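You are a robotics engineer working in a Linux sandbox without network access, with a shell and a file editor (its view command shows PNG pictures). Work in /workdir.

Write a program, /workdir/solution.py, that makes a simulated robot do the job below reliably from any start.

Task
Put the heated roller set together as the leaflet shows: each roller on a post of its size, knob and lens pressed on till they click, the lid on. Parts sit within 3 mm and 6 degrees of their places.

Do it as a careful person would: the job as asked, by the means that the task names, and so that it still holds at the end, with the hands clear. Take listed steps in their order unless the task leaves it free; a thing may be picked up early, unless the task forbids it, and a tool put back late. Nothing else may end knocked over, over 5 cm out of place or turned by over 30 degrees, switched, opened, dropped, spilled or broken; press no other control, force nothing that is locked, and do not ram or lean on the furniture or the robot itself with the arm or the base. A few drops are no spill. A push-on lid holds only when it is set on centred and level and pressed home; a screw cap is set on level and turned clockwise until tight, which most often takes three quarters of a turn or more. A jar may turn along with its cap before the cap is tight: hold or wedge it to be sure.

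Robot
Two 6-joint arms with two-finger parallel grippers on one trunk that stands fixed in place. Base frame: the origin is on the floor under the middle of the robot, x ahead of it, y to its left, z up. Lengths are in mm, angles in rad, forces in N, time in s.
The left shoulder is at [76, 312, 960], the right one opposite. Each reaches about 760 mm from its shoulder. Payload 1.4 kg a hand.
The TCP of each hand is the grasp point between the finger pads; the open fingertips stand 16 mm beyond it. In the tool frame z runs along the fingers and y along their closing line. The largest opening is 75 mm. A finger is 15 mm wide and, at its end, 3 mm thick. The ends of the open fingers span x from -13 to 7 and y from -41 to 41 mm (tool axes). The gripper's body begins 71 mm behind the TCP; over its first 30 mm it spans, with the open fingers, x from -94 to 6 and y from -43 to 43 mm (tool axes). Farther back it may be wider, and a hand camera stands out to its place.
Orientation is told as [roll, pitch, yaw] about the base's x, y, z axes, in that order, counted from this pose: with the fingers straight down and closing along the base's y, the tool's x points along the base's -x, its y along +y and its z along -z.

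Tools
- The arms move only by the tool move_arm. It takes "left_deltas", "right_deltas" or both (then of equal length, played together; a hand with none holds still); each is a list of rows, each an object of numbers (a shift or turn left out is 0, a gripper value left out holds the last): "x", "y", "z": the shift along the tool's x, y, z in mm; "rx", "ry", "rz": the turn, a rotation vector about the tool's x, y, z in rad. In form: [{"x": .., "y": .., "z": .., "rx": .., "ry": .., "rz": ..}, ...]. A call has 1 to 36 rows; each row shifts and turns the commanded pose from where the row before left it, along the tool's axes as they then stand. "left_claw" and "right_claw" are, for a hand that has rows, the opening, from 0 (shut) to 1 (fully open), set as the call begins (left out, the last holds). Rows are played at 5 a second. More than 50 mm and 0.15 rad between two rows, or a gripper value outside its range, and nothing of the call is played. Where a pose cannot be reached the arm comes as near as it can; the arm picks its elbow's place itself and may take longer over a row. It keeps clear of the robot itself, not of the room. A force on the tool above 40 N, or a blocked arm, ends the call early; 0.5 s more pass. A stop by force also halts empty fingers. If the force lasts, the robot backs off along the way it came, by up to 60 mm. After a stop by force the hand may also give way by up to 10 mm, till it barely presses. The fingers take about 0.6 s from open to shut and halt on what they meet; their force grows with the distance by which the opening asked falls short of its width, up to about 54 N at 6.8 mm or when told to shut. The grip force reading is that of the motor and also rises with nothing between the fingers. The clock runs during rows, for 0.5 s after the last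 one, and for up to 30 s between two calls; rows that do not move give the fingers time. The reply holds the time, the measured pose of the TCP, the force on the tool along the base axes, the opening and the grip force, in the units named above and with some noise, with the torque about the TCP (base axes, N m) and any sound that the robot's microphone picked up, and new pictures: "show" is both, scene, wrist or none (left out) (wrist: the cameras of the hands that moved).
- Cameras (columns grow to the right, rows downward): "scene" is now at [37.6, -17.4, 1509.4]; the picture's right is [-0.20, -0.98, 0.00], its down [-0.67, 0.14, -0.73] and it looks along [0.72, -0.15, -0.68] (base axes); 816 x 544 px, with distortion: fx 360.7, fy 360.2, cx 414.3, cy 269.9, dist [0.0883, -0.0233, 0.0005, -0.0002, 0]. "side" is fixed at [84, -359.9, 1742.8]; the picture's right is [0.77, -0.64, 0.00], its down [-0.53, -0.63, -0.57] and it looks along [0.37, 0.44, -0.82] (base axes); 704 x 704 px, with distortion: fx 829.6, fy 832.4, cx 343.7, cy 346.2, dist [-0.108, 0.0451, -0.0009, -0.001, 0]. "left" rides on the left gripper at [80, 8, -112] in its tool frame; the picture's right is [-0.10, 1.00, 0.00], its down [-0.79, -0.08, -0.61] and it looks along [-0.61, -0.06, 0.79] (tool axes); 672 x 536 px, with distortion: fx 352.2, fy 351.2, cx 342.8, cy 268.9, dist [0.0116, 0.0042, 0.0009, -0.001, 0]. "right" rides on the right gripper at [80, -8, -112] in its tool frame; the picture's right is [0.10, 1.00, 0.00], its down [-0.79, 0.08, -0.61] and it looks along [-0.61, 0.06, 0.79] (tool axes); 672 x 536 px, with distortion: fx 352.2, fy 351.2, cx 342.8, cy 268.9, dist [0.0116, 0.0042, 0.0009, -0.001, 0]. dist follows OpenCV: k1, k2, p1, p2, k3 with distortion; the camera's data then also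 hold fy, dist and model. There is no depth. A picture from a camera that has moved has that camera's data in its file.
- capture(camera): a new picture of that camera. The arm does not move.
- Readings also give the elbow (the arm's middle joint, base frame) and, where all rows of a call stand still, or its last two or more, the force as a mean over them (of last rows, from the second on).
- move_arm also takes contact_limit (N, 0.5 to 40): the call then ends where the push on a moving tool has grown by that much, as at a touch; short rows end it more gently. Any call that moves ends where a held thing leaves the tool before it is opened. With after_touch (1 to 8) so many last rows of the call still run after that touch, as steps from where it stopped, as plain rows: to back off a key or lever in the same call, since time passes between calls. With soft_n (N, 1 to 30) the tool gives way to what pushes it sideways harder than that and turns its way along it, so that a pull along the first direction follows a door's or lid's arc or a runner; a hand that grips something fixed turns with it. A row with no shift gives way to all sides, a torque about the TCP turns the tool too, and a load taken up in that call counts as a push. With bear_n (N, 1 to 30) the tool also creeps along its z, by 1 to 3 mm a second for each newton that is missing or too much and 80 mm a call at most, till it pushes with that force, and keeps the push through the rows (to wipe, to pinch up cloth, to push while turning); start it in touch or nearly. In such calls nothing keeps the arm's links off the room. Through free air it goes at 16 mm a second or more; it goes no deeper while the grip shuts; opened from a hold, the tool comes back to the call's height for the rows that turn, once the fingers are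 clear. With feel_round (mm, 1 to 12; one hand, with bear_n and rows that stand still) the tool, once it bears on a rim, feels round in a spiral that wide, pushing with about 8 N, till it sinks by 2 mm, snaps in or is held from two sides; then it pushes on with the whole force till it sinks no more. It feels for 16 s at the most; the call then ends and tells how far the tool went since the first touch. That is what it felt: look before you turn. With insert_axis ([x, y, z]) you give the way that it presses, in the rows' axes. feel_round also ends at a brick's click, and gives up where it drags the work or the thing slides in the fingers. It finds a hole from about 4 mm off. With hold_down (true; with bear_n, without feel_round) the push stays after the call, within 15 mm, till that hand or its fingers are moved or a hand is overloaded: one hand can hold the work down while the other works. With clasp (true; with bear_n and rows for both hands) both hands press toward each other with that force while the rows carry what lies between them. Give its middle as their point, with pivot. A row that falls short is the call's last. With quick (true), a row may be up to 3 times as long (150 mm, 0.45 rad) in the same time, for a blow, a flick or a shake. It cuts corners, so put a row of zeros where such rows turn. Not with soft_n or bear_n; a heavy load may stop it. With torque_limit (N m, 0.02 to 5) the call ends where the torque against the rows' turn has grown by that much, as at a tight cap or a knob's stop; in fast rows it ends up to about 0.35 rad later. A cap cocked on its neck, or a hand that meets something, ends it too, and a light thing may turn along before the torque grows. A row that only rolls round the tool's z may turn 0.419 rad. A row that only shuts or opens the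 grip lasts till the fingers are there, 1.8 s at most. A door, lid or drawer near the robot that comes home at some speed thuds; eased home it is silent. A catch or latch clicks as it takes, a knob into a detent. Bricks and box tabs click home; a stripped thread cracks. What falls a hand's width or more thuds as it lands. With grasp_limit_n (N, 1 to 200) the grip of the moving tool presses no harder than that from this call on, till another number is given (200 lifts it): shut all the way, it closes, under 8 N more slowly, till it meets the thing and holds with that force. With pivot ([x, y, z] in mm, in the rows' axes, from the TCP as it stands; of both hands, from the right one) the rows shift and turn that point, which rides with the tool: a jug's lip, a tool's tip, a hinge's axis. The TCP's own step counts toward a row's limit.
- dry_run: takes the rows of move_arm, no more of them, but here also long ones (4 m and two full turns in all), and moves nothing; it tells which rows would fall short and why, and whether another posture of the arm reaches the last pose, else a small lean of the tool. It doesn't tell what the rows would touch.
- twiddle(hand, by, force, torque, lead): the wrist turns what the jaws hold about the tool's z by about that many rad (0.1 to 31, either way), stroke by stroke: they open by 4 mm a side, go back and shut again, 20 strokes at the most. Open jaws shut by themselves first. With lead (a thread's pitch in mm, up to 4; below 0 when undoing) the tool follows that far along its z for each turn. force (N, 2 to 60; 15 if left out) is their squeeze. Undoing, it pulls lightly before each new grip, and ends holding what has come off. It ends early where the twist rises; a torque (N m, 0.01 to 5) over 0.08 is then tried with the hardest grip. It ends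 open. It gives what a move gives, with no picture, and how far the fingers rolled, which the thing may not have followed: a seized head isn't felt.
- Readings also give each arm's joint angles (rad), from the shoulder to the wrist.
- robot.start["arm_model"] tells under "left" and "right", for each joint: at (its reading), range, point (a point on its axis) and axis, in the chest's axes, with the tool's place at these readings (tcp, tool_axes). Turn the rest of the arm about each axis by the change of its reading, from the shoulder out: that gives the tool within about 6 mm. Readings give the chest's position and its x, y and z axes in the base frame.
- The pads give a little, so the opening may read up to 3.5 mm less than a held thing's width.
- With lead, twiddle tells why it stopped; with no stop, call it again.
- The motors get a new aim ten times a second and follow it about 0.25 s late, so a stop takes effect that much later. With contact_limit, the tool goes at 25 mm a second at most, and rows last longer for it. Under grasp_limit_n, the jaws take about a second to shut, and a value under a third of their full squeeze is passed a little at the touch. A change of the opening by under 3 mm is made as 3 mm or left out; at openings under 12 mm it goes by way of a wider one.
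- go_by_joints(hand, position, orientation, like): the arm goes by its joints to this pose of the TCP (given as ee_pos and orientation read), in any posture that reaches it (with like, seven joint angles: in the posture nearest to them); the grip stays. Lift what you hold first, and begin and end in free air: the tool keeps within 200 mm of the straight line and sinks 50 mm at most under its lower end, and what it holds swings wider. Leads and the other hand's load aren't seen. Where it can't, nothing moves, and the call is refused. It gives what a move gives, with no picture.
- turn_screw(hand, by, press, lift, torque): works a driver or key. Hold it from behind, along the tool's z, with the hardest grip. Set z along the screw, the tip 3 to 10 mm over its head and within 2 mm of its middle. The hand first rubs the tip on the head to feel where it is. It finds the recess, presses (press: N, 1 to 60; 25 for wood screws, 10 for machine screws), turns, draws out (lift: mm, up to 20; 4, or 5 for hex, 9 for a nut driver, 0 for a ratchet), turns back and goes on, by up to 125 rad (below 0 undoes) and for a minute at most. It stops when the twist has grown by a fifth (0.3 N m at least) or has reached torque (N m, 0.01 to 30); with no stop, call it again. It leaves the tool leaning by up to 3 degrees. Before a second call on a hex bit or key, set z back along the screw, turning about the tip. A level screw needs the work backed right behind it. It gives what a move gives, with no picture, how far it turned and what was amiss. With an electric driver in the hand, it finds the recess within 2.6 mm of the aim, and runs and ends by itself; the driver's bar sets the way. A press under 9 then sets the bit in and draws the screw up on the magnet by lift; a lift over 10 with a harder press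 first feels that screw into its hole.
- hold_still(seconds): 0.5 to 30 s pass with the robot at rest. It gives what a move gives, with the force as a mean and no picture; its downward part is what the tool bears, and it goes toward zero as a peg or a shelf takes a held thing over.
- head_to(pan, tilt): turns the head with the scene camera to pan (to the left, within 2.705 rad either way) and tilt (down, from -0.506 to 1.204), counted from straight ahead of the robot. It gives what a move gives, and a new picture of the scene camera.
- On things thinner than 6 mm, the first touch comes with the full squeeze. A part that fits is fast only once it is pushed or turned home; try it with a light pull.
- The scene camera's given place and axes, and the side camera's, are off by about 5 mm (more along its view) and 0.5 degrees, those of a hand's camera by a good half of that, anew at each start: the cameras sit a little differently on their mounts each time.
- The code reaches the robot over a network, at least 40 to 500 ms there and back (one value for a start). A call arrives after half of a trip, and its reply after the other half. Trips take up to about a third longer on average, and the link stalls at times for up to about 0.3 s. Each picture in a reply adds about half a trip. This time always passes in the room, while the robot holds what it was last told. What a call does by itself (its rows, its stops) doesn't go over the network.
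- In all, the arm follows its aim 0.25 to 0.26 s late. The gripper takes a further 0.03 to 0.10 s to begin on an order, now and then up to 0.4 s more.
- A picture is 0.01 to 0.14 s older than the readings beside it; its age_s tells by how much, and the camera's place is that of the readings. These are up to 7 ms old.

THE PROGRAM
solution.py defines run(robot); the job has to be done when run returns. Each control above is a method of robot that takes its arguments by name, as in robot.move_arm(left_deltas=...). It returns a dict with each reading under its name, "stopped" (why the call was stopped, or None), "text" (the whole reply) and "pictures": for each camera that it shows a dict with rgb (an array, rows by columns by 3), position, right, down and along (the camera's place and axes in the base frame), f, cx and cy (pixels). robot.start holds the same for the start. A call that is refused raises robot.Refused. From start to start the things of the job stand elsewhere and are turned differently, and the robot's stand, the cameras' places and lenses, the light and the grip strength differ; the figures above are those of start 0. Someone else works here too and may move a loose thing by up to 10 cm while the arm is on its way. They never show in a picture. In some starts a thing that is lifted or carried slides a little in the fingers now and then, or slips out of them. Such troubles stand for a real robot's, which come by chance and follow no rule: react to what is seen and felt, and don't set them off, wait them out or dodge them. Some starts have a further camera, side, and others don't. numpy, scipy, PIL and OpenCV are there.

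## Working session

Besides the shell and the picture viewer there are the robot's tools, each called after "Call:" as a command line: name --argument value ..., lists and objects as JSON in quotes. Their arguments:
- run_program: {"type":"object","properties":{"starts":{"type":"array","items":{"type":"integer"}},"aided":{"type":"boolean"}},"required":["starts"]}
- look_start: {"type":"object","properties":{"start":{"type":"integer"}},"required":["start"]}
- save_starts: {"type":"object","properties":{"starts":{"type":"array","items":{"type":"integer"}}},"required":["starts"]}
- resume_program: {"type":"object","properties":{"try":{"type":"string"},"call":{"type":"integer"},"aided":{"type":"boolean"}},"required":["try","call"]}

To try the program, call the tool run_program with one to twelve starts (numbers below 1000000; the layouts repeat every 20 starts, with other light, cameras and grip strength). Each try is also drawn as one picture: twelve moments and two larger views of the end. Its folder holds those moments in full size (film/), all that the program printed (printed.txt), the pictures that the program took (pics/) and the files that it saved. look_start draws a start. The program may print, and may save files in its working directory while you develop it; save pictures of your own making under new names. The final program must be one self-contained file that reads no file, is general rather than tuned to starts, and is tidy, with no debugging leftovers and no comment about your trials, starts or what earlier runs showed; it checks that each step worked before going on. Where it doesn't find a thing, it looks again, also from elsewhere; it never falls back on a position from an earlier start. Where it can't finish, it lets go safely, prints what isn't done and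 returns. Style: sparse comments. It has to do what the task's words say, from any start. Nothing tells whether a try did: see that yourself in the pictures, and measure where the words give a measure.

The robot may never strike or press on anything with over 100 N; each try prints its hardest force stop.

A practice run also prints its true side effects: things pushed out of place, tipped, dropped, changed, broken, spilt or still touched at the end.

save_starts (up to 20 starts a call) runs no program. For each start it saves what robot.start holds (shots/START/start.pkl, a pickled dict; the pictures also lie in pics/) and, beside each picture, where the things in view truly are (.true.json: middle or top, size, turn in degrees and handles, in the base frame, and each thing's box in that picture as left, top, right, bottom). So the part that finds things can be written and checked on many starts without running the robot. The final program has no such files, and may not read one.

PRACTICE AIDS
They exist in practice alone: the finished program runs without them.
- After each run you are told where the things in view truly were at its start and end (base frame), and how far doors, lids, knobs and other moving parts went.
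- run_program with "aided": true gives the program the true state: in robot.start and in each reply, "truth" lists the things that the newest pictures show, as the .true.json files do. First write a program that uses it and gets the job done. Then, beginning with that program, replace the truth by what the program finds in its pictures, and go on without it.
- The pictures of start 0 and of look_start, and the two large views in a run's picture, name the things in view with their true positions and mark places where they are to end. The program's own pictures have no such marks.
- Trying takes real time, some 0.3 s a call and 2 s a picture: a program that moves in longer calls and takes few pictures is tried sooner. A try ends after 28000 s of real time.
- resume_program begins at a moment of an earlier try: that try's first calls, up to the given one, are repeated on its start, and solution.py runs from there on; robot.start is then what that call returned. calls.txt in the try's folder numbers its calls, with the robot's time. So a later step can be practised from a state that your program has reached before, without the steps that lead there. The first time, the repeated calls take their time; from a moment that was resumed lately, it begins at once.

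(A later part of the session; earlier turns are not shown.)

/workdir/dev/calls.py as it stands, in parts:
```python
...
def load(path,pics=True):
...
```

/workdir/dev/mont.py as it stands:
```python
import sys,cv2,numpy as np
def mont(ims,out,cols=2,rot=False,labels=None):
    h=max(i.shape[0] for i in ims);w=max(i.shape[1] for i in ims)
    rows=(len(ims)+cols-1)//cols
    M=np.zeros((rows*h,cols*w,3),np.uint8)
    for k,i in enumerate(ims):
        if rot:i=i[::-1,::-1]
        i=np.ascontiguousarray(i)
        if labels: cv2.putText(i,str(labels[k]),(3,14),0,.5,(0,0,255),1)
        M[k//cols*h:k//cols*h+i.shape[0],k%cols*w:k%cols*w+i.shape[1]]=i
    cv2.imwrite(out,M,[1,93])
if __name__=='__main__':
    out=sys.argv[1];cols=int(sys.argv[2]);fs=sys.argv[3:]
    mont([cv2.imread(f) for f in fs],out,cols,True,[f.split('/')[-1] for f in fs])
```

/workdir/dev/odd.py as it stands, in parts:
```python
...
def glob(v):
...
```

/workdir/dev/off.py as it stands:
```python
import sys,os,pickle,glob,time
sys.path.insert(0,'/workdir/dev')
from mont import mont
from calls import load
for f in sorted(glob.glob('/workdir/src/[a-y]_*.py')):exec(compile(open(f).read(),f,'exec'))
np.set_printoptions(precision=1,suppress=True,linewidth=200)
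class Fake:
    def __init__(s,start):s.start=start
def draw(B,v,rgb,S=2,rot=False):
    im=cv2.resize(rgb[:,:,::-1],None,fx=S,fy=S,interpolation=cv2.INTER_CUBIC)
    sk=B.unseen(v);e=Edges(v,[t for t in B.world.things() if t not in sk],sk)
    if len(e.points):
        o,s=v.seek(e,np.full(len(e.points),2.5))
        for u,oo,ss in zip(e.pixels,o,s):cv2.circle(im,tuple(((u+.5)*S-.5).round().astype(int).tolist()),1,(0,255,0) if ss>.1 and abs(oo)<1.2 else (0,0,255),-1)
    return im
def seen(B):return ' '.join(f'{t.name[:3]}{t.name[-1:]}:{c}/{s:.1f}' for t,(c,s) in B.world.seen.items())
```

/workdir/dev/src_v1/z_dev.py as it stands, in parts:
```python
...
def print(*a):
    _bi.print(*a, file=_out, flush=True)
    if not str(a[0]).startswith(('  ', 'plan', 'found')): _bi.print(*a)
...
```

Call:
run_program --starts '[44,45,46,47,48,49,50,51,52,53,54,55]'

```text
start 44: the program ran to its end; ended at 832 s after 338 calls; force stops 0; side effects: none; picture: runs/032_start44/film.png
truly, at the start (base frame, mm): large roller middle [503.0, 257.0, 779.0], turned 180.0 degrees; large roller middle [503.0, 187.0, 779.0], turned 180.0 degrees; medium roller middle [503.0, 119.0, 779.0], turned 180.0 degrees; medium roller middle [503.0, 55.0, 779.0], turned 180.0 degrees; small roller middle [503.0, -45.0, 779.0], turned 180.0 degrees; small roller middle [503.0, -103.0, 779.0], turned 180.0 degrees; pin cup middle [503.0, -197.0, 774.0], turned 180.0 degrees; roller lid middle [661.0, -110.0, 793.0], turned -90.0 degrees; heat knob middle [553.0, -140.0, 757.0], turned 180.0 degrees; lamp lens middle [563.0, -200.0, 758.0], turned 180.0 degrees; hair towel middle [576.0, 576.0, 763.0], its own corners [[556.0, 567.0, 745.0], [682.0, 479.0, 748.0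], [667.0, 660.0, 745.0], [465.0, 712.0, 745.0]], 33% lying open
truly, at the end (base frame, mm): large roller middle [684.0, 228.0, 815.0], turned 179.0 degrees; large roller middle [624.0, 228.0, 815.0], turned -174.0 degrees; medium roller middle [685.0, 178.0, 815.0], turned -159.0 degrees; medium roller middle [624.0, 178.0, 815.0], turned -153.0 degrees; small roller middle [685.0, 134.0, 815.0], turned -147.0 degrees; small roller middle [624.0, 134.0, 815.0], turned 63.0 degrees; pin cup middle [654.0, 91.0, 810.0], turned -159.0 degrees; roller lid middle [654.0, 159.0, 829.0], turned -90.0 degrees; heat knob middle [573.0, 100.0, 793.0], turned -160.0 degrees; lamp lens middle [573.0, 235.0, 794.0], turned -129.0 degrees; hair towel middle [576.0, 576.0, 763.0], its own corners [[556.0, 567.0, 745.0], [682.0, 479.0, 748.0], [667.0, 660.0, 745.0], [465.0, 712.0, 745.0]], 33% lying open
Trying again: the small roller has slipped out.
The roller set is put together.
calls 338 clock 832.1 real 1207 cpu 169

start 45: the program ran to its end; ended at 766 s after 313 calls; force stops 0; side effects: none; picture: runs/032_start45/film.png
truly, at the start (base frame, mm): large roller middle [503.0, 257.0, 779.0], turned 180.0 degrees; large roller middle [503.0, 187.0, 779.0], turned 180.0 degrees; medium roller middle [503.0, 119.0, 779.0], turned 180.0 degrees; medium roller middle [503.0, 55.0, 779.0], turned 180.0 degrees; small roller middle [503.0, -45.0, 779.0], turned 180.0 degrees; small roller middle [503.0, -103.0, 779.0], turned 180.0 degrees; pin cup middle [503.0, -197.0, 774.0], turned 180.0 degrees; roller lid middle [661.0, -110.0, 793.0], turned -90.0 degrees; heat knob middle [553.0, -140.0, 757.0], turned 180.0 degrees; lamp lens middle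 [563.0, -200.0, 758.0], turned 180.0 degrees; hair towel middle [576.0, 576.0, 763.0], its own corners [[556.0, 567.0, 745.0], [682.0, 479.0, 748.0], [667.0, 660.0, 745.0], [465.0, 712.0, 745.0]], 33% lying open
truly, at the end (base frame, mm): large roller middle [684.0, 228.0, 815.0], turned -179.0 degrees; large roller middle [624.0, 228.0, 815.0], turned -173.0 degrees; medium roller middle [685.0, 178.0, 815.0], turned -159.0 degrees; medium roller middle [625.0, 178.0, 815.0], turned -153.0 degrees; small roller middle [685.0, 134.0, 815.0], turned -147.0 degrees; small roller middle [625.0, 133.0, 815.0], turned -144.0 degrees; pin cup middle [654.0, 90.0, 810.0], turned -107.0 degrees; roller lid middle [654.0, 159.0, 829.0], turned -90.0 degrees; heat knob middle [573.0, 100.0, 793.0], turned -161.0 degrees; lamp lens middle [573.0, 235.0, 794.0], turned -131.0 degrees; hair towel middle [576.0, 576.0, 763.0], its own corners [[556.0, 567.0, 745.0], [682.0, 479.0, 748.0], [667.0, 660.0, 745.0], [465.0, 712.0, 745.0]], 33% lying open
The roller set is put together.
calls 313 clock 765.5 real 1149 cpu 143

start 46: the program ran to its end; ended at 994 s after 413 calls; force stops 0; side effects: none; picture: runs/032_start46/film.png
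truly, at the start (base frame, mm): large roller middle [503.0, 257.0, 779.0], turned 180.0 degrees; large roller middle [503.0, 187.0, 779.0], turned 180.0 degrees; medium roller middle [503.0, 119.0, 779.0], turned 180.0 degrees; medium roller middle [503.0, 55.0, 779.0], turned 180.0 degrees; small roller middle [503.0, -45.0, 779.0], turned 180.0 degrees; small roller middle [503.0, -103.0, 779.0], turned 180.0 degrees; pin cup middle [503.0, -197.0, 774.0], turned 180.0 degrees; roller lid middle [661.0, -110.0, 793.0], turned -90.0 degrees; heat knob middle [553.0, -140.0, 757.0], turned 180.0 degrees; lamp lens middle [563.0, -200.0, 758.0], turned 180.0 degrees; green work board middle [575.0, 25.0, 744.0], turned -90.0 degrees; roller heater middle [638.0, 160.0, 791.0], turned -90.0 degrees
truly, at the end (base frame, mm): large roller middle [685.0, 228.0, 815.0], turned 179.0 degrees; large roller middle [625.0, 228.0, 815.0], turned -173.0 degrees; medium roller middle [685.0, 178.0, 815.0], turned -159.0 degrees; medium roller middle [625.0, 178.0, 815.0], turned -153.0 degrees; small roller middle [685.0, 134.0, 815.0], turned -148.0 degrees; small roller middle [624.0, 134.0, 815.0], turned -143.0 degrees; pin cup middle [655.0, 90.0, 810.0], turned -161.0 degrees; roller lid middle [661.0, -110.0, 793.0], turned -90.0 degrees; heat knob middle [581.0, -53.0, 757.0], turned -173.0 degrees; lamp lens middle [574.0, 235.0, 794.0], turned -130.0 degrees; hair towel middle [576.0, 576.0, 763.0], its own corners [[556.0, 567.0, 745.0], [682.0, 479.0, 748.0], [667.0, 660.0, 745.0], [465.0, 712.0, 745.0]], 33% lying open
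Trying again: the knob is not where it was.
Trying again: the knob was not found.
Trying again: the knob was not found.
Trying again: the knob was not found.
Trying again: the knob was not found.
Trying again: the knob was not found.
Stopped: the knob was not found.
Not done: knob, lid.
calls 413 clock 994.0 real 1327 cpu 224

start 47: the program ran to its end; ended at 683 s after 309 calls; force stops 0; side effects: none; picture: runs/032_start47/film.png
truly, at the start (base frame, mm): large roller middle [503.0, 257.0, 779.0], turned 180.0 degrees; large roller middle [503.0, 187.0, 779.0], turned 180.0 degrees; medium roller middle [503.0, 119.0, 779.0], turned 180.0 degrees; medium roller middle [503.0, 55.0, 779.0], turned 180.0 degrees; small roller middle [503.0, -45.0, 779.0], turned 180.0 degrees; small roller middle [503.0, -103.0, 779.0], turned 180.0 degrees; pin cup middle [503.0, -197.0, 774.0], turned 180.0 degrees; roller lid middle [661.0, -110.0, 793.0], turned -90.0 degrees; heat knob middle [553.0, -140.0, 757.0], turned 180.0 degrees; lamp lens middle [563.0, -200.0, 758.0], turned 180.0 degrees; hair towel middle [576.0, 576.0, 763.0], its own corners [[556.0, 567.0, 745.0], [682.0, 479.0, 748.0], [667.0, 660.0, 745.0], [465.0, 712.0, 745.0]], 33% lying open
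truly, at the end (base frame, mm): large roller middle [684.0, 228.0, 815.0], turned -178.0 degrees; large roller middle [625.0, 228.0, 815.0], turned -173.0 degrees; medium roller middle [685.0, 178.0, 815.0], turned -159.0 degrees; medium roller middle [625.0, 178.0, 815.0], turned -152.0 degrees; small roller middle [685.0, 133.0, 815.0], turned -146.0 degrees; small roller middle [624.0, 133.0, 815.0], turned -134.0 degrees; pin cup middle [655.0, 90.0, 810.0], turned -106.0 degrees; roller lid middle [655.0, 159.0, 829.0], turned -90.0 degrees; heat knob middle [573.0, 100.0, 793.0], turned -159.0 degrees; lamp lens middle [573.0, 235.0, 794.0], turned -131.0 degrees; hair towel middle [576.0, 576.0, 763.0], its own corners [[556.0, 567.0, 745.0], [682.0, 479.0, 748.0], [667.0, 660.0, 745.0], [465.0, 712.0, 745.0]], 33% lying open
The roller set is put together.
calls 309 clock 683.4 real 1066 cpu 147

start 48: the program ran to its end; ended at 766 s after 338 calls; force stops 0; side effects: none; picture: runs/032_start48/film.png
truly, at the start (base frame, mm): large roller middle [503.0, 257.0, 779.0], turned 180.0 degrees; large roller middle [503.0, 187.0, 779.0], turned 180.0 degrees; medium roller middle [503.0, 119.0, 779.0], turned 180.0 degrees; medium roller middle [503.0, 55.0, 779.0], turned 180.0 degrees; small roller middle [503.0, -45.0, 779.0], turned 180.0 degrees; small roller middle [503.0, -103.0, 779.0], turned 180.0 degrees; pin cup middle [503.0, -197.0, 774.0], turned 180.0 degrees; roller lid middle [661.0, -110.0, 793.0], turned -90.0 degrees; heat knob middle [553.0, -140.0, 757.0], turned 180.0 degrees; lamp lens middle [563.0, -200.0, 758.0], turned 180.0 degrees; green work board middle [575.0, 25.0, 744.0], turned -90.0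 degrees; roller heater middle [638.0, 160.0, 791.0], turned -90.0 degrees
truly, at the end (base frame, mm): large roller middle [684.0, 228.0, 815.0], turned 177.0 degrees; large roller middle [624.0, 228.0, 815.0], turned -174.0 degrees; medium roller middle [685.0, 178.0, 815.0], turned -160.0 degrees; medium roller middle [624.0, 178.0, 815.0], turned -153.0 degrees; small roller middle [684.0, 135.0, 815.0], turned -147.0 degrees; small roller middle [624.0, 134.0, 815.0], turned -144.0 degrees; pin cup middle [655.0, 90.0, 810.0], turned -160.0 degrees; roller lid middle [654.0, 160.0, 829.0], turned -90.0 degrees; heat knob middle [574.0, 100.0, 793.0], turned -160.0 degrees; lamp lens middle [574.0, 235.0, 794.0], turned -130.0 degrees; hair towel middle [576.0, 576.0, 763.0], its own corners [[556.0, 567.0, 745.0], [682.0, 479.0, 748.0], [667.0, 660.0, 745.0], [465.0, 712.0, 745.0]], 33% lying open
The roller set is put together.
calls 338 clock 766.4 real 1152 cpu 147

start 49: the program ran to its end; ended at 720 s after 323 calls; force stops 0; side effects: none; picture: runs/032_start49/film.png
truly, at the start (base frame, mm): large roller middle [503.0, 257.0, 779.0], turned 180.0 degrees; large roller middle [503.0, 187.0, 779.0], turned 180.0 degrees; medium roller middle [503.0, 119.0, 779.0], turned 180.0 degrees; medium roller middle [503.0, 55.0, 779.0], turned 180.0 degrees; small roller middle [503.0, -45.0, 779.0], turned 180.0 degrees; small roller middle [503.0, -103.0, 779.0], turned 180.0 degrees; pin cup middle [503.0, -197.0, 774.0], turned 180.0 degrees; roller lid middle [661.0, -110.0, 793.0], turned -90.0 degrees; heat knob middle [553.0, -140.0, 757.0], turned 180.0 degrees; lamp lens middle [563.0, -200.0, 758.0], turned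 180.0 degrees; hair towel middle [576.0, 576.0, 763.0], its own corners [[556.0, 567.0, 745.0], [682.0, 479.0, 748.0], [667.0, 660.0, 745.0], [465.0, 712.0, 745.0]], 33% lying open
truly, at the end (base frame, mm): large roller middle [684.0, 228.0, 815.0], turned 179.0 degrees; large roller middle [624.0, 228.0, 815.0], turned -173.0 degrees; medium roller middle [685.0, 178.0, 815.0], turned -158.0 degrees; medium roller middle [624.0, 178.0, 815.0], turned -153.0 degrees; small roller middle [684.0, 133.0, 815.0], turned -147.0 degrees; small roller middle [625.0, 134.0, 815.0], turned -144.0 degrees; pin cup middle [655.0, 90.0, 810.0], turned -106.0 degrees; roller lid middle [654.0, 159.0, 829.0], turned -90.0 degrees; heat knob middle [573.0, 100.0, 793.0], turned -160.0 degrees; lamp lens middle [573.0, 235.0, 794.0], turned -130.0 degrees; hair towel middle [576.0, 576.0, 763.0], its own corners [[556.0, 567.0, 745.0], [682.0, 479.0, 748.0], [667.0, 660.0, 745.0], [465.0, 712.0, 745.0]], 33% lying open
The roller set is put together.
calls 323 clock 719.9 real 1082 cpu 140

start 50: the program ran to its end; ended at 746 s after 315 calls; force stops 0; side effects: none; picture: runs/032_start50/film.png
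truly, at the start (base frame, mm): large roller middle [503.0, 257.0, 779.0], turned 180.0 degrees; large roller middle [503.0, 187.0, 779.0], turned 180.0 degrees; medium roller middle [503.0, 119.0, 779.0], turned 180.0 degrees; medium roller middle [503.0, 55.0, 779.0], turned 180.0 degrees; small roller middle [503.0, -45.0, 779.0], turned 180.0 degrees; small roller middle [503.0, -103.0, 779.0], turned 180.0 degrees; pin cup middle [503.0, -197.0, 774.0], turned 180.0 degrees; roller lid middle [661.0, -110.0, 793.0], turned -90.0 degrees; heat knob middle [553.0, -140.0, 757.0], turned 180.0 degrees; lamp lens middle [563.0, -200.0, 758.0], turned 180.0 degrees; hair towel middle [576.0, 576.0, 763.0], its own corners [[556.0, 567.0, 745.0], [682.0, 479.0, 748.0], [667.0, 660.0, 745.0], [465.0, 712.0, 745.0]], 33% lying open
truly, at the end (base frame, mm): large roller middle [684.0, 228.0, 815.0], turned -178.0 degrees; large roller middle [625.0, 228.0, 815.0], turned -173.0 degrees; medium roller middle [685.0, 178.0, 815.0], turned -159.0 degrees; medium roller middle [624.0, 178.0, 815.0], turned -153.0 degrees; small roller middle [685.0, 133.0, 815.0], turned -148.0 degrees; small roller middle [625.0, 134.0, 815.0], turned -144.0 degrees; pin cup middle [654.0, 90.0, 810.0], turned -106.0 degrees; roller lid middle [654.0, 160.0, 829.0], turned -90.0 degrees; heat knob middle [573.0, 100.0, 793.0], turned -160.0 degrees; lamp lens middle [574.0, 235.0, 794.0], turned -132.0 degrees; hair towel middle [576.0, 576.0, 763.0], its own corners [[556.0, 567.0, 745.0], [682.0, 479.0, 748.0], [667.0, 660.0, 745.0], [465.0, 712.0, 745.0]], 33% lying open
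The roller set is put together.
calls 315 clock 745.9 real 1107 cpu 146

start 51: the program ran to its end; ended at 675 s after 307 calls; force stops 0; side effects: none; picture: runs/032_start51/film.png
truly, at the start (base frame, mm): large roller middle [503.0, 257.0, 779.0], turned 180.0 degrees; large roller middle [503.0, 187.0, 779.0], turned 180.0 degrees; medium roller middle [503.0, 119.0, 779.0], turned 180.0 degrees; medium roller middle [503.0, 55.0, 779.0], turned 180.0 degrees; small roller middle [503.0, -45.0, 779.0], turned 180.0 degrees; small roller middle [503.0, -103.0, 779.0], turned 180.0 degrees; pin cup middle [503.0, -197.0, 774.0], turned 180.0 degrees; roller lid middle [661.0, -110.0, 793.0], turned -90.0 degrees; heat knob middle [553.0, -140.0, 757.0], turned 180.0 degrees; lamp lens middle [563.0, -200.0, 758.0], turned 180.0 degrees; hair towel middle [576.0, 576.0, 763.0], its own corners [[556.0, 567.0, 745.0], [682.0, 479.0, 748.0], [667.0, 660.0, 745.0], [465.0, 712.0, 745.0]], 33% lying open
truly, at the end (base frame, mm): large roller middle [685.0, 228.0, 815.0], turned 179.0 degrees; large roller middle [624.0, 228.0, 815.0], turned -173.0 degrees; medium roller middle [685.0, 178.0, 815.0], turned -158.0 degrees; medium roller middle [625.0, 178.0, 815.0], turned -153.0 degrees; small roller middle [685.0, 134.0, 815.0], turned -147.0 degrees; small roller middle [625.0, 134.0, 815.0], turned -144.0 degrees; pin cup middle [655.0, 90.0, 810.0], turned -107.0 degrees; roller lid middle [655.0, 159.0, 829.0], turned -90.0 degrees; heat knob middle [573.0, 100.0, 793.0], turned -159.0 degrees; lamp lens middle [573.0, 235.0, 794.0], turned -130.0 degrees; hair towel middle [576.0, 576.0, 763.0], its own corners [[556.0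, 567.0, 745.0], [682.0, 479.0, 748.0], [667.0, 660.0, 745.0], [465.0, 712.0, 745.0]], 33% lying open
The roller set is put together.
calls 307 clock 675.4 real 1044 cpu 143

start 52: the program ran to its end; ended at 767 s after 328 calls; force stops 0; side effects: none; picture: runs/032_start52/film.png
truly, at the start (base frame, mm): large roller middle [503.0, 257.0, 779.0], turned 180.0 degrees; large roller middle [503.0, 187.0, 779.0], turned 180.0 degrees; medium roller middle [503.0, 119.0, 779.0], turned 180.0 degrees; medium roller middle [503.0, 55.0, 779.0], turned 180.0 degrees; small roller middle [503.0, -45.0, 779.0], turned 180.0 degrees; small roller middle [503.0, -103.0, 779.0], turned 180.0 degrees; pin cup middle [503.0, -197.0, 774.0], turned 180.0 degrees; roller lid middle [661.0, -110.0, 793.0], turned -90.0 degrees; heat knob middle [553.0, -140.0, 757.0], turned 180.0 degrees; lamp lens middle [563.0, -200.0, 758.0], turned 180.0 degrees; green work board middle [575.0, 25.0, 744.0], turned -90.0 degrees; roller heater middle [638.0, 160.0, 791.0], turned -90.0 degrees
truly, at the end (base frame, mm): large roller middle [684.0, 228.0, 815.0], turned 179.0 degrees; large roller middle [625.0, 227.0, 815.0], turned -173.0 degrees; medium roller middle [685.0, 177.0, 815.0], turned -158.0 degrees; medium roller middle [625.0, 178.0, 815.0], turned -152.0 degrees; small roller middle [685.0, 133.0, 815.0], turned -146.0 degrees; small roller middle [625.0, 134.0, 815.0], turned -143.0 degrees; pin cup middle [655.0, 89.0, 810.0], turned -106.0 degrees; roller lid middle [654.0, 159.0, 829.0], turned -90.0 degrees; heat knob middle [573.0, 100.0, 793.0], turned -161.0 degrees; lamp lens middle [573.0, 235.0, 794.0], turned -129.0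 degrees; roller heater middle [638.0, 160.0, 791.0], turned -90.0 degrees
The roller set is put together.
calls 328 clock 766.7 real 1144 cpu 148

start 53: the program ran to its end; ended at 725 s after 228 calls; force stops 0; side effects: none; picture: runs/032_start53/film.png
truly, at the start (base frame, mm): large roller middle [503.0, 257.0, 779.0], turned 180.0 degrees; large roller middle [503.0, 187.0, 779.0], turned 180.0 degrees; medium roller middle [503.0, 119.0, 779.0], turned 180.0 degrees; medium roller middle [503.0, 55.0, 779.0], turned 180.0 degrees; small roller middle [503.0, -45.0, 779.0], turned 180.0 degrees; small roller middle [503.0, -103.0, 779.0], turned 180.0 degrees; pin cup middle [503.0, -197.0, 774.0], turned 180.0 degrees; roller lid middle [661.0, -110.0, 793.0], turned -90.0 degrees; heat knob middle [553.0, -140.0, 757.0], turned 180.0 degrees; lamp lens middle [563.0, -200.0, 758.0], turned 180.0 degrees; green work board middle [575.0, 25.0, 744.0], turned -90.0 degrees; roller heater middle [638.0, 160.0, 791.0], turned -90.0 degrees
truly, at the end (base frame, mm): large roller middle [515.0, 257.0, 767.0], turned -104.0 degrees; large roller middle [503.0, 187.0, 779.0], turned 180.0 degrees; medium roller middle [503.0, 119.0, 779.0], turned 180.0 degrees; medium roller middle [503.0, 55.0, 779.0], turned 180.0 degrees; small roller middle [503.0, -45.0, 779.0], turned 180.0 degrees; small roller middle [503.0, -103.0, 779.0], turned 180.0 degrees; pin cup middle [503.0, -197.0, 774.0], turned 180.0 degrees; roller lid middle [661.0, -110.0, 793.0], turned -90.0 degrees; heat knob middle [553.0, -140.0, 757.0], turned 180.0 degrees; lamp lens middle [563.0, -200.0, 758.0], turned 180.0 degrees; hair towel middle [576.0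, 576.0, 763.0], its own corners [[556.0, 567.0, 745.0], [682.0, 479.0, 748.0], [667.0, 660.0, 745.0], [465.0, 712.0, 745.0]], 33% lying open
Trying again: the large roller has slipped out.
Trying again: the large roller is not where it was.
Stopped: the large roller could not be put in its place.
Not done: large roller, large roller, medium roller, medium roller, small roller, small roller, pin cup, lens, knob, lid.
calls 228 clock 724.9 real 1266 cpu 276

start 54: the program ran to its end; ended at 771 s after 336 calls; force stops 0; side effects: none; picture: runs/032_start54/film.png
truly, at the start (base frame, mm): large roller middle [503.0, 257.0, 779.0], turned 180.0 degrees; large roller middle [503.0, 187.0, 779.0], turned 180.0 degrees; medium roller middle [503.0, 119.0, 779.0], turned 180.0 degrees; medium roller middle [503.0, 55.0, 779.0], turned 180.0 degrees; small roller middle [503.0, -45.0, 779.0], turned 180.0 degrees; small roller middle [503.0, -103.0, 779.0], turned 180.0 degrees; pin cup middle [503.0, -197.0, 774.0], turned 180.0 degrees; roller lid middle [661.0, -110.0, 793.0], turned -90.0 degrees; heat knob middle [553.0, -140.0, 757.0], turned 180.0 degrees; lamp lens middle [563.0, -200.0, 758.0], turned 180.0 degrees; hair towel middle [576.0, 576.0, 763.0], its own corners [[556.0, 567.0, 745.0], [682.0, 479.0, 748.0], [667.0, 660.0, 745.0], [465.0, 712.0, 745.0]], 33% lying open
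truly, at the end (base frame, mm): large roller middle [684.0, 228.0, 815.0], turned 180.0 degrees; large roller middle [624.0, 228.0, 815.0], turned -173.0 degrees; medium roller middle [685.0, 178.0, 815.0], turned -158.0 degrees; medium roller middle [625.0, 178.0, 815.0], turned -153.0 degrees; small roller middle [684.0, 133.0, 815.0], turned -147.0 degrees; small roller middle [624.0, 134.0, 815.0], turned -144.0 degrees; pin cup middle [654.0, 90.0, 810.0], turned -107.0 degrees; roller lid middle [655.0, 160.0, 829.0], turned -90.0 degrees; heat knob middle [573.0, 100.0, 793.0], turned -161.0 degrees; lamp lens middle [574.0, 235.0, 794.0], turned -131.0 degrees; hair towel middle [576.0, 576.0, 763.0], its own corners [[556.0, 567.0, 745.0], [682.0, 479.0, 748.0], [667.0, 660.0, 745.0], [465.0, 712.0, 745.0]], 33% lying open
The roller set is put together.
calls 336 clock 771.4 real 1126 cpu 149

start 55: the program ran to its end; ended at 762 s after 325 calls; force stops 0; side effects: none; picture: runs/032_start55/film.png
truly, at the start (base frame, mm): large roller middle [503.0, 257.0, 779.0], turned 180.0 degrees; large roller middle [503.0, 187.0, 779.0], turned 180.0 degrees; medium roller middle [503.0, 119.0, 779.0], turned 180.0 degrees; medium roller middle [503.0, 55.0, 779.0], turned 180.0 degrees; small roller middle [503.0, -45.0, 779.0], turned 180.0 degrees; small roller middle [503.0, -103.0, 779.0], turned 180.0 degrees; pin cup middle [503.0, -197.0, 774.0], turned 180.0 degrees; roller lid middle [661.0, -110.0, 793.0], turned -90.0 degrees; heat knob middle [553.0, -140.0, 757.0], turned 180.0 degrees; lamp lens middle [563.0, -200.0, 758.0], turned 180.0 degrees; hair towel middle [576.0, 576.0, 763.0], its own corners [[556.0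, 567.0, 745.0], [682.0, 479.0, 748.0], [667.0, 660.0, 745.0], [465.0, 712.0, 745.0]], 33% lying open
truly, at the end (base frame, mm): large roller middle [685.0, 227.0, 815.0], turned 179.0 degrees; large roller middle [625.0, 228.0, 815.0], turned -173.0 degrees; medium roller middle [685.0, 178.0, 815.0], turned -159.0 degrees; medium roller middle [625.0, 178.0, 815.0], turned -153.0 degrees; small roller middle [685.0, 134.0, 815.0], turned -147.0 degrees; small roller middle [625.0, 134.0, 815.0], turned -144.0 degrees; pin cup middle [655.0, 90.0, 810.0], turned -107.0 degrees; roller lid middle [655.0, 160.0, 829.0], turned -90.0 degrees; heat knob middle [574.0, 100.0, 793.0], turned -161.0 degrees; lamp lens middle [574.0, 235.0, 794.0], turned -131.0 degrees; hair towel middle [576.0, 576.0, 763.0], its own corners [[556.0, 567.0, 745.0], [682.0, 479.0, 748.0], [667.0, 660.0, 745.0], [465.0, 712.0, 745.0]], 33% lying open
The roller set is put together.
calls 325 clock 762.3 real 1140 cpu 143
```

```bash
cd /workdir && grep -n -A42 "plan knob" runs/032_start46/log.txt | head -60 | cut -c1-190; echo; grep -v "look #\|try \|align\|grasp miss" runs/032_start53/log.txt | cut -c1-170 | head -70
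```

```text
168:plan knob right 4.3 [44.  18.9 39. ] False
169-     notice knob [0. 0. 0.]
170-    look #220 r [ 23.6 -13.   -1.6   0.3   4.8   3.9] [-1.3 -1.5  1. ] lar:2/0.5 med:22/0.9 med:20/0.9 sma:39/0.8 sma:11/0.7 pin:30/0.9 kno:63/0.0 lid:238/0.8
171-Trying again: the knob is not where it was.
172-    look #222 r [ 20.9 -11.8  -1.9   0.4   4.5   4.3] [-1.3 -0.5 -1.3] hea:18/0.9 lar:14/0.9 med:10/1.0 len:11/0.8 lid:198/0.8
173-      try knob [723.6 375.6 748.2] False 0 0.0
174-      try knob [649.2 236.5 796.6] 150 0 0.0
175-      try knob [633.7 245.5 796.6] -30 0 0.0
176-      try knob [707.3 327.9 760.9] 150 0 0.0
177-      try knob [691.8 336.9 760.9] -30 0 0.0
178-      try knob [644.8 231.7 796.6] 135 0 0.0
179-      try knob [632.2 244.3 796.6] -45 0 0.0
180-    look #224 r [22.3  2.3 -4.  -2.1  3.9  5. ] [-1.3  1.5 -1.8] med:5/0.8 med:3/1.0 sma:22/1.0 pin:12/1.0 lid:180/0.8
181-      try knob [762.6 350.7 747.9] False 0 0.0
182-      try knob [694.4 239.4 783.6] False 0 0.0
183-      try knob [760.5 322.8 760.6] 150 0 0.0
184-      try knob [745.  331.8 760.6] -30 0 0.0
185-      try knob [716.3 250.5 796.3] 150 0 0.0
186-      try knob [700.8 259.5 796.3] -30 0 0.0
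187-      try knob [756.1 318.  760.6] 135 0 0.0
188-      try knob [743.4 330.6 760.6] -45 0 0.0
189-    look #226 r [ 13.  -20.    1.7   2.5   4.    3.2] [-3.4 -0.4 -1.9] sma:8/0.9 pin:25/0.9 lid:207/0.9
190-      try knob [592.2 -57.6 760.5] -154 23.0 0.22
191-      try knob [580.6 -63.3 760.6] 32 43.0 0.09
192-      try knob [592.8 -66.1 760.5] 130 23.0 0.04
193-      try knob [577.5 -54.1 760.5] -45 48.0 0.1
194-      try knob [585.8 -55.1 760.5] -102 25.0 0.16
195-      try knob [575.7 -76.1 760.4] 74 46.0 0.24
196-    look #228 r [22.2 -9.  -0.9  0.6  4.6  4.1] [-1.2  0.9 -0. ] hea:17/0.9 lar:12/1.0 len:10/0.8 lid:165/0.8
197-      try knob [632.6 240.7 783.8] False 0 0.0
198-      try knob [738.7 397.4 748.1] False 0 0.0
199-      try knob [737.2 395.5 760.8] -120 0 0.0
200-      try knob [728.3 380.  760.8] 60 0 0.0
201-      try knob [728.3 395.5 760.8] -60 0 0.0
202-      try knob [737.2 380.  760.8] 120 0 0.0
203-      try knob [626.4 249.4 796.5] -45 0 0.0
204-      try knob [639.  236.7 796.5] 135 0 0.0
205-    look #231 l [ 6.  -5.6 -4.4  3.6 -1.5  6.5] [1.2 0.1 0.1] hea:16/0.8 lar:49/0.9 lar:4/0.5 med:5/0.6 med:20/0.9 sma:47/0.9 sma:32/0.8 pin:19/0.6 len:11/1.0 lid:100/0.8
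206-      try knob [721.  226.2 783.9] False 0 0.0
207-      try knob [784.1 234.7 748.2] False 0 0.0
208-      try knob [656.6 228.5 783.9] False 0 0.0
209-      try knob [721.  225.3 796.6] 180 0 0.0
210-      try knob [703.1 225.3 796.6] 0 0 0.0

found [('lar', [505.0, 187.0, 748.0]), ('lar', [505.0, 257.0, 748.0]), ('med', [505.0, 55.0, 748.0]), ('med', [505.0, 119.0, 748.0]), ('sma', [506.0, -46.0, 748.0]), ('sm
plan large roller left 3.2 [48.  -4.5 -5.9] False
    opening 35.9
   #15 STOPPED stopped in row 6 (left hand): the held thing left the tool; the commanded pose is now the measured one
Trying again: the large roller has slipped out.
plan rescue left 62.8 [475.8 262.8 770.    2.2   2.   -0.3]
    opening 62.1
    down [-0.  -0.1 -1.8] [-56.7   6. ] [ 1.1 -0.   5.2]
plan rescue left 38.1 [475.7 263.4 769.3   0.1   2.9  -0. ]
    opening 35.1
    down [-2.1  0.2 -0.7] [-56.7   5.6] [0.8 0.2 4. ]
plan rescue left 62.8 [475.1 266.7 769.2   2.2   2.   -0.3]
    opening 62.1
    down [-2.   0.3 -2.3] [-56.7   5.4] [0.2 0.1 3.2]
plan rescue left 62.8 [472.9 266.5 768.8   2.2   2.   -0.3]
    opening 62.1
    down [-2.3  0.2 -1.7] [-56.7   5.9] [ 0.  -0.3  5.2]
plan rescue left 62.8 [470.2 263.7 769.1  -2.    2.2   0.3]
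    opening 62.1
    down [-3.3  0.1 -2.2] [-56.7   5.7] [1.6 0.  5.3]
plan rescue left 38.1 [465.5 267.5 766.8   0.1   2.9  -0. ]
    opening 34.3
    down [-3.7  1.  -1. ] [-56.8   5.2] [-0.4 -0.   5.5]
plan rescue left 38.1 [462.6 268.8 766.4   0.1   2.9  -0. ]
    opening 34.3
    down [-1.3 -1.3 -0.6] [-56.7   5.4] [ 0.5 -0.1  7.4]
plan rescue left 62.8 [462.3 267.1 766.7  -2.    2.2   0.3]
    opening 62.1
    down [ 7.7 -0.2  0.4] [-56.7   5.2] [0.5 0.  3.5]
plan rescue left 62.8 [471.3 267.1 766.8   2.2   2.   -0.3]
    opening 62.1
    down [-1.2  1.3 -1.3] [-56.7   5.4] [1.1 0.4 4.6]
plan rescue left 62.8 [470.3 268.3 766.   -2.    2.2   0.3]
    opening 62.1
    down [-2.   0.1 -1.5] [-56.8   5.1] [-1.2  0.1  5.3]
plan rescue left 62.8 [469.1 269.1 766.5   2.2   2.   -0.3]
    opening 62.1
    down [-2.2 -0.9 -1.3] [-56.8   4.9] [-0.7  0.6  4.5]
plan rescue left 38.1 [466.9 268.3 766.1   0.1   2.9  -0. ]
    opening 34.3
    down [-3.5 -0.5 -0.3] [-56.8   4.8] [-0.5  0.1  4.4]
plan rescue left 62.8 [464.3 267.  766.3   2.2   2.   -0.3]
     notice large roller [0. 0. 0.]
Trying again: the large roller is not where it was.
Stopped: the large roller could not be put in its place.
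Not done: large roller, large roller, medium roller, medium roller, small roller, small roller, pin cup, lens, knob, lid.
calls 228 clock 724.9 real 1266 cpu 276
```

```bash
cd /workdir && python3 dev/mont.py v/a.jpg 3 runs/032_start46/o220.jpg runs/032_start46/o222.jpg runs/032_start46/o224.jpg runs/032_start46/o226.jpg runs/032_start46/o228.jpg runs/032_start46/o231.jpg; sed -n 1,32p runs/032_start53/log.txt | cut -c1-200
```

```text
    look #6 r [-1.  -2.1 -0.4  0.4 -0.5  0.2] [ 0.1 -0.3 -0. ] hea:84/0.8 lar:47/0.9 lar:42/1.0 med:48/1.0 med:46/1.0 sma:48/1.0 sma:50/0.8 pin:46/1.0 len:12/1.0 lid:151/0.9
found [('lar', [505.0, 187.0, 748.0]), ('lar', [505.0, 257.0, 748.0]), ('med', [505.0, 55.0, 748.0]), ('med', [505.0, 119.0, 748.0]), ('sma', [506.0, -46.0, 748.0]), ('sma', [506.0, -104.0, 748.0]), (
plan large roller left 3.2 [48.  -4.5 -5.9] False
    look #9 l [-0.8  1.6 -0.8 -0.2 -0.4 -0.5] [ 0.  -0.  -0.4] hea:51/0.9 lar:109/1.0 lar:97/1.0 med:32/1.0 lid:42/1.0
    look #11 l [-1.3  1.  -1.  -0.1 -0.5 -0.5] [-0.3 -0.6 -0.5] lar:78/1.0 lar:89/1.0 med:32/0.9 lid:40/0.6
    align [ 1.6 -1.1  1.6] None
    grasp miss [-0.5  0.8 -1.4]
    opening 35.9
    look #14 l [-1.6  0.2 -1.  -0.1 -0.4 -0.5] [-0.4 -1.4 -0.5] lar:84/1.0 lar:82/1.0 med:37/1.0 lid:32/0.8
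   #15 STOPPED stopped in row 6 (left hand): the held thing left the tool; the commanded pose is now the measured one
Trying again: the large roller has slipped out.
    look #17 l [-1.4  1.7 -1.6 -0.1 -0.7 -0.7] [-0.6  0.1 -0.8] hea:101/0.9 lar:62/0.9 med:56/0.9 med:61/1.0 sma:14/1.0 lid:65/1.0
      try large roller [464.7 264.  748.5] False 85.0 0.34
      try large roller [464.7 263.9 748.5] False 85.0 0.33
      try large roller [ 786.7 -273.9  748.6] False 3.0 0.0
      try large roller [471.  198.7 748.6] False 78.0 -0.37
      try large roller [507.  259.5 767.9] 174 81.0 0.96
      try large roller [445.7 265.9 767.7] -6 53.0 0.94
      try large roller [506.9 259.5 767.9] 174 81.0 0.96
      try large roller [445.7 265.9 767.7] -6 53.0 0.94
      try large roller [445.7 265.9 767.7] -6 53.0 0.94
      try large roller [507.  259.5 767.9] 174 81.0 0.96
    look #19 l [-2.3  0.7 -1.5  0.1 -0.6 -0.7] [-0.7  0.1 -0.7] hea:60/0.9 lar:74/0.9 lar:79/1.0 med:50/1.0 med:69/0.9 lid:38/0.9
plan rescue left 62.8 [475.8 262.8 770.    2.2   2.   -0.3]
    look #22 l [ 0.7  0.7 -2.  -0.4 -0.5 -0.9] [-0.4 -0.  -0.5] hea:94/0.9 lar:63/1.0 lar:101/0.9 med:18/1.0
    look #24 l [ 0.6  0.5 -2.1 -0.3 -0.5 -0.9] [-0.5 -0.2 -0.6] hea:92/0.9 lar:63/1.0 lar:110/1.0 med:1/1.0
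    align [1.7 1.2 1.3] -0.2
    grasp miss [ 1.  -0.1 -1. ]
    opening 62.1
    look #29 l [ 0.3  0.4 -2.3 -0.3 -0.4 -0.8] [-0.8 -0.3 -0.9] hea:40/0.8 lar:19/1.0 lar:136/0.8
    look #31 l [ 0.7  0.3 -1.1 -0.1 -0.5 -0.6] [-0.4 -0.3  0.3] hea:51/1.0 lar:15/1.0 lar:136/0.9
    down [-0.  -0.1 -1.8] [-56.7   6. ] [ 1.1 -0.   5.2]
```

View /workdir/v/a.jpg

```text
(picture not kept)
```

```bash
cd /workdir && cat dev/p7.py; python3 - <<'E'
import json,glob
for t in json.load(open(glob.glob('/workdir/shots/0/**/*scene*.true.json',recursive=True)[0])):
    if isinstance(t,dict) and any(w in t['name'] for w in('board','table','bench','heater')):print(t)
E
grep -h "STOPPED.*held thing" -B6 runs/02[2-9]*/log.txt runs/01[2-4]*/log.txt runs/032*/log.txt | grep "STOPPED" | sed 's/.*stopped in row/row/' | cut -c1-22 | sort | uniq -c
```

```text
"""whole chains incl. rescue: p7.py seed seconds kinds [ud]"""
exec(open('p4.py').read().rsplit("if __name__",1)[0])
src=open('p5.py').read();exec(src[src.index('import builtins'):src.rindex("if __name__")])
def chain(p):
    out=[]
    for _ in range(7):
        leg=J.plan(p)
        if leg is None:
            try:h,G,span=J.tight_hold(p)
            except Trouble:return out+['FAIL']
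            J.taken=p.pose,0;h.span=span;W.put(p,h.tool,inv(G),0);h.load=p;got=[]
            J.pass_on=lambda h,p,T,az:got.append(J.carry_pose(h,T,az)@p.T if T is not J.taken[0] else None)
            J.put_aside(h);h.load=None
            if got[0] is None:return out+['NOBED']
            W.put(p,J.table,inv(J.table.pose)@got[0],0);out.append(f'resc{h.side[0]}{span:.0f}>{stance(p.pose)}');continue
        l,a,b,h,spot=leg
        out.append(f'{h.side[0]}{l/DEG:.0f}')
        if spot is None:return out
        W.put(p,J.table,inv(J.table.pose)@spot,0);out[-1]+='@%d,%d'%tuple(p.at[:2])
    return out+['LOOP']
g=np.random.default_rng(int(sys.argv[1]));ks=eval(sys.argv[3]);t0=time.time();N=0
while time.time()-t0<int(sys.argv[2]):
    k=int(g.choice(ks));p,c,yaw=land(g,k)
    if sys.argv[4:]==['ud']:W.put(p,J.table,pose(c)@p.flip,0)
    N+=1
    if sys.argv[4:]==['tight'] and any(np.isfinite(J.holds(h,p,p.pose,p.wide)[:,0]).any() for h in J.hands):continue
    t=time.time();builtins.print(k,c[:2].round(),round((yaw+180)%360-180),chain(p),round(time.time()-t),flush=True)
builtins.print(N)
      1 row 5 (right hand): th
      1 row 6 (left hand): the
      2 row 7 (left hand): the
      4 row 8 (left hand): the
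      1 row 9 (left hand): the
```

```bash
cd /workdir && cat dev/p4.py; sed -n '/import builtins/,/__name__/p' dev/p5.py; ls shots/0 shots/0/pics 2>/dev/null | head -20; grep -h -i -A12 "work board" $(ls shots/0/pics/*scene*true.json shots/0/*scene*true.json 2>/dev/null | head -1) | tr -d ' \n' | cut -c1-400; echo; for f in $(grep -l "STOPPED.*held thing" runs/0[123]*/log.txt); do grep -A60 "STOPPED.*held thing" $f | grep -m3 "Trying\|^plan" | cut -c1-120 | tr '\n' '|'; grep -A40 "STOPPED.*held thing" $f | grep " try " | sort -k1,1 | awk '$NF>.8' | head -1;echo " $f"; done
```

```text
"""coverage of the planner for lying parts"""
from off import *
dev_look=lambda *a:None
J=Job(Fake(pickle.load(open('/workdir/shots/0/start.pkl','rb'))));W=J.world
for h in J.hands:h.drift()
W.put(J.table,None,pose(UP*748),0);W.put(J.heater,J.table,pose((638,160,0)),0)
XY=[(503,257),(503,187),(503,119),(503,55),(503,-45),(503,-103),(503,-197),(563,-200),(553,-140),(661,-110)]
for p,xy in zip(J.parts,XY):W.put(p,J.table,pose((*xy,0)),0)
J.footprints=np.vstack([place(t.pose,t.solids[0].corners) for t in J.obstacles()])[:,:2]
def setup(k):
    order=range(10)
    for i,p in enumerate(J.parts):
        W.put(p,J.heater,pose(p.seat),0) if i<k else W.put(p,J.table,pose((*XY[order[i]],0)),0)
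    return J.parts[k],vec(*XY[order[k]],0)
def chain(p):
    out=[]
    for _ in range(6):
        try:l,a,b,h,spot=J.plan(p)
        except Trouble:
            why=[np.isfinite(J.holds(h,p,p.pose,p.wide)[:,0]).sum() for h in J.hands]
            return out+['FAIL',why]
        out.append(f'{h.side[0]}{l/DEG:.0f}')
        if spot is None:return out
        W.put(p,J.table,inv(J.table.pose)@spot,0)
    return out+['LOOP']
if __name__=='__main__':
    import builtins;print=lambda *a:None
    g=np.random.default_rng(int(sys.argv[1]))
    for n in range(int(sys.argv[2])):
        k=int(g.integers(6));p,o=setup(k)
        while 1:
            yaw=g.uniform(-180,180);c=o+turn(UP*yaw*DEG)@(g.uniform(10,40),0,0)+np.r_[g.normal(0,15,2),0]
            W.put(p,J.table,upright(c,yaw*DEG)@p.on_side,0)
            if c[0]>440 and J.gap(place(p.pose,p.skin),J.obstacles(p)).min()>0:break
        gap=J.gap(place(p.pose,p.skin),J.obstacles(p)).min()
        t=time.time();builtins.print(k,c[:2].round(),round(yaw),'gap',round(gap),chain(p),round(time.time()-t),flush=True)
import builtins;print=lambda *a:None
AZ=[-4,-13,-22,-28,-38,-42,-48,13,-10]
def land(g,k):
    p,o=setup(k)
    while 1:
        az=AZ[k]+g.normal(0,8);mode=g.random()
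        if k<7 and mode<.65:
            yaw=az+180+g.normal(0,12);c=o+turn(UP*yaw*DEG)@(g.uniform(5,45),g.normal(0,12),0)
        else:
            yaw=g.uniform(-180,180);s=g.uniform(0,1)**2*(mode>.65);c=o+s*(vec(*place(J.heater.pose,p.seat)[:2],0)-o)+np.r_[g.normal(0,25,2),0]-turn(UP*az*DEG)@(15,0,0)
        W.put(p,J.table,upright(c,yaw*DEG)@p.on_side,0)
        if c[0]>425 and J.gap(place(p.pose,p.skin),J.obstacles(p)).min()>0:return p,c,yaw
if __name__=='__main__':
shots/0:
pics
start.pkl

shots/0/pics:
000_left.json
000_left.png
000_left.true.json
000_right.json
000_right.png
000_right.true.json
000_scene.json
000_scene.png
000_scene.true.json
000_side.json
000_side.png
000_side.true.json

Trying again: the small roller has slipped out.|Trying again: the small roller was not found.|plan small roller left 2.9 [52.  13.7 -5.6] False| runs/014_start25/log.txt
Trying again: the lid has slipped out.|plan lid left 2.2 [ 52.  -17.1  -1.6] False|      try lid [589.5 -90.8 749.5] False 294.0 0.91
 runs/022_start8/log.txt
Trying again: the lid has slipped out.|plan lid left 6.4 [ 60.  -14.8   2.4] False|Trying again: the lid has slipped out.|      try lid [601.2 -89.6 751.6] False 277.0 0.93
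 runs/026_start1/log.txt
      try lid [ 645.9 -118.1  746.2] False 218.0 0.91
 runs/027_start8/log.txt
Trying again: the medium roller has slipped out.|plan medium roller left 13.8 [-48.  -34.   71.4] (array([460. , 297. , 763.7]), -109)|plan medium roller left 7.3 [  60.  -108.6   -0.2] False|      try medium roller [441.7  93.3 763.8] -34 52.0 0.9
 runs/029_start38/log.txt
Trying again: the small roller has slipped out.|plan small roller right 11.6 [ 60.  146.2  41.7] (array([507.1,  72.6, 750.1]), -4)|plan small roller left 4.3 [ 60.  -26.7  -2.4] False|      try small roller [456.3   6.2 762.3] -33 45.0 0.98
 runs/031_start1/log.txt
Trying again: the small roller has slipped out.|plan small roller right 8.2 [ 60.  133.8  38.7] False|plan pin cup right 4.4 [60.  14.2 34.2] False|      try small roller [ 501.4 -116.9  759.9] 134 57.0 0.98
 runs/032_start44/log.txt
Trying again: the large roller has slipped out.|plan rescue left 62.8 [475.8 262.8 770.    2.2   2.   -0.3]|plan rescue left 38.1 [475.7 263.4 769.3   0.1   2.9  -0. ]|      try large roller [445.7 265.9 767.7] -6 53.0 0.94
 runs/032_start53/log.txt
```

```bash
cd /workdir && python3 - <<'E'
import json,glob
for f in glob.glob('/workdir/shots/0/pics/*.true.json'):
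    d=json.load(open(f));d=d if isinstance(d,list) else [x for v in d.values() if isinstance(v,list) for x in v]
    for t in d:
        if isinstance(t,dict) and any(w in t.get('name','') for w in('board','table','bench','leaf')):print(t)
E
cd dev; (python3 p7.py 1 200 "[0,1,2]" > /tmp/a1.txt & python3 p7.py 2 200 "[3,4,5,6]" > /tmp/a2.txt; wait); cat /tmp/a1.txt /tmp/a2.txt | cut -c1-150
```

```text
plan large roller left 11.0 [-60.  -22.1 -84.3] (array([467.4, 216.6, 767. ]), 96)
plan large roller left 7.0 [60.  95.7 -8.7] False
1 [485. 189.] 158 ['l-60@467,216', 'l60'] 16
plan large roller left 11.0 [-60.  -12.9  65.7] (array([477.3, 276.5, 767. ]), -114)
plan large roller left 7.0 [  60.  -114.3   -8.7] False
1 [497. 188.] 167 ['l-60@477,276', 'l60'] 26
plan medium roller left 7.2 [60.  80.7 -2.4] False
2 [528. 131.] -71 ['rescl31>1', 'l60'] 16
plan large roller left 11.2 [-48.  -19.2 -84.3] (array([467.4, 216.6, 767. ]), 96)
plan large roller left 7.0 [60.  95.7 -8.7] False
1 [483. 178.] 161 ['l-48@467,216', 'l60'] 20
0 [509. 267.] 15 ['NOBED'] 12
plan medium roller left 12.7 [-60.   -9.6  65.7] (array([477.3, 276.5, 763.5]), -114)
plan medium roller left 7.4 [  60.  -114.3   -2.4] False
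2 [473. 116.] 170 ['l-60@477,276', 'l60'] 17
plan large roller left 11.0 [-75.  -15.1  65.7] (array([477.3, 276.5, 767. ]), -114)
plan large roller left 7.0 [  60.  -114.3   -8.7] False
1 [477. 209.] 165 ['l-75@477,276', 'l60'] 18
0 [479. 265.] 159 ['NOBED'] 13
plan medium roller left 12.4 [-75.  -38.9  65.7] (array([477.3, 276.5, 763.5]), -114)
plan medium roller left 7.4 [  60.  -114.3   -2.4] False
2 [472. 144.] 141 ['l-75@477,276', 'l60'] 17
plan medium roller left 12.3 [-75.  -31.3  65.7] (array([477.3, 276.5, 763.5]), -114)
plan medium roller left 7.4 [  60.  -114.3   -2.4] False
2 [483. 145.] 149 ['l-75@477,276', 'l60'] 17
plan large roller left 11.0 [-75.   -8.6  65.7] (array([477.3, 276.5, 767. ]), -114)
plan large roller left 7.0 [  60.  -114.3   -8.7] False
1 [469. 212.] 171 ['l-75@477,276', 'l60'] 17
plan medium roller left 12.4 [-60.  -23.5  65.7] (array([477.3, 276.5, 763.5]), -114)
plan medium roller left 7.4 [  60.  -114.3   -2.4] False
2 [479. 119.] 156 ['l-60@477,276', 'l60'] 16
12
plan pin cup right 7.9 [ 60.  131.5  34.8] False
6 [ 488. -174.] 132 ['r60'] 8
plan small roller left 7.3 [ 60.  -99.3  -6.3] False
4 [578.  21.] -28 ['rescl25>1', 'l60'] 21
plan small roller right 10.9 [ 60.  137.1  36.4] (array([509.3,   7.9, 748. ]), -11)
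plan small roller left 3.7 [ 52.  -35.1  -6.3] False
4 [470. -21.] 137 ['r60@509,7', 'l52'] 16
plan small roller left 13.3 [ 120.   -10.5 -105.1] (array([487.5, 233.2, 760.5]), -105)
plan small roller left 7.3 [  60.  -105.1   -6.3] False
4 [536.  14.] -10 ['l120@487,233', 'l60'] 28
plan pin cup left 13.2 [-48.  -54.3 -99.3] (array([460. , 221.7, 767. ]), 81)
plan pin cup left 7.5 [60.  80.7 24. ] False
6 [563. -71.] 126 ['l-48@460,221', 'l60'] 24
plan medium roller right 10.5 [ 56.  163.3  37.6] (array([509.3,  22.9, 748. ]), -10)
plan medium roller left 3.0 [ 36.  -33.7  -3.7] False
3 [485.  70.] 163 ['r56@509,22', 'l36'] 6
plan pin cup right 7.6 [ 60.  108.5  34.8] False
6 [ 494. -194.] 109 ['r60'] 3
plan medium roller left 12.8 [-75.  -65.7  65.7] (array([477.3, 276.5, 763.5]), -114)
plan medium roller left 7.5 [  60.  -114.3   -3.7] False
3 [490.  82.] 114 ['l-75@477,276', 'l60'] 20
plan small roller right 11.1 [ 60.  147.7  36.4] (array([509.3,   7.9, 748. ]), -11)
plan small roller left 3.7 [ 52.  -35.1  -6.3] False
4 [490. -19.] 148 ['r60@509,7', 'l52'] 10
plan pin cup right 11.8 [120.   19.8 -67.3] (array([ 469.1, -117.7,  767. ]), -67)
plan pin cup right 7.5 [ 60.  -67.3  34.8] False
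6 [ 488. -201.] 20 ['r120@469,-117', 'r60'] 39
plan small roller right 11.0 [ 60.  139.6  36.4] (array([509.3,   7.9, 748. ]), -11)
plan small roller left 3.7 [ 52.  -35.1  -6.3] False
4 [473. -22.] 140 ['r60@509,7', 'l52'] 9
plan pin cup right 12.2 [-60.  -21.8 109. ] (array([ 470.7, -147.1,  767. ]), -71)
plan pin cup right 7.5 [ 60.  -71.   34.8] False
6 [ 496. -196.] 158 ['r-60@470,-147', 'r60'] 37
12
```

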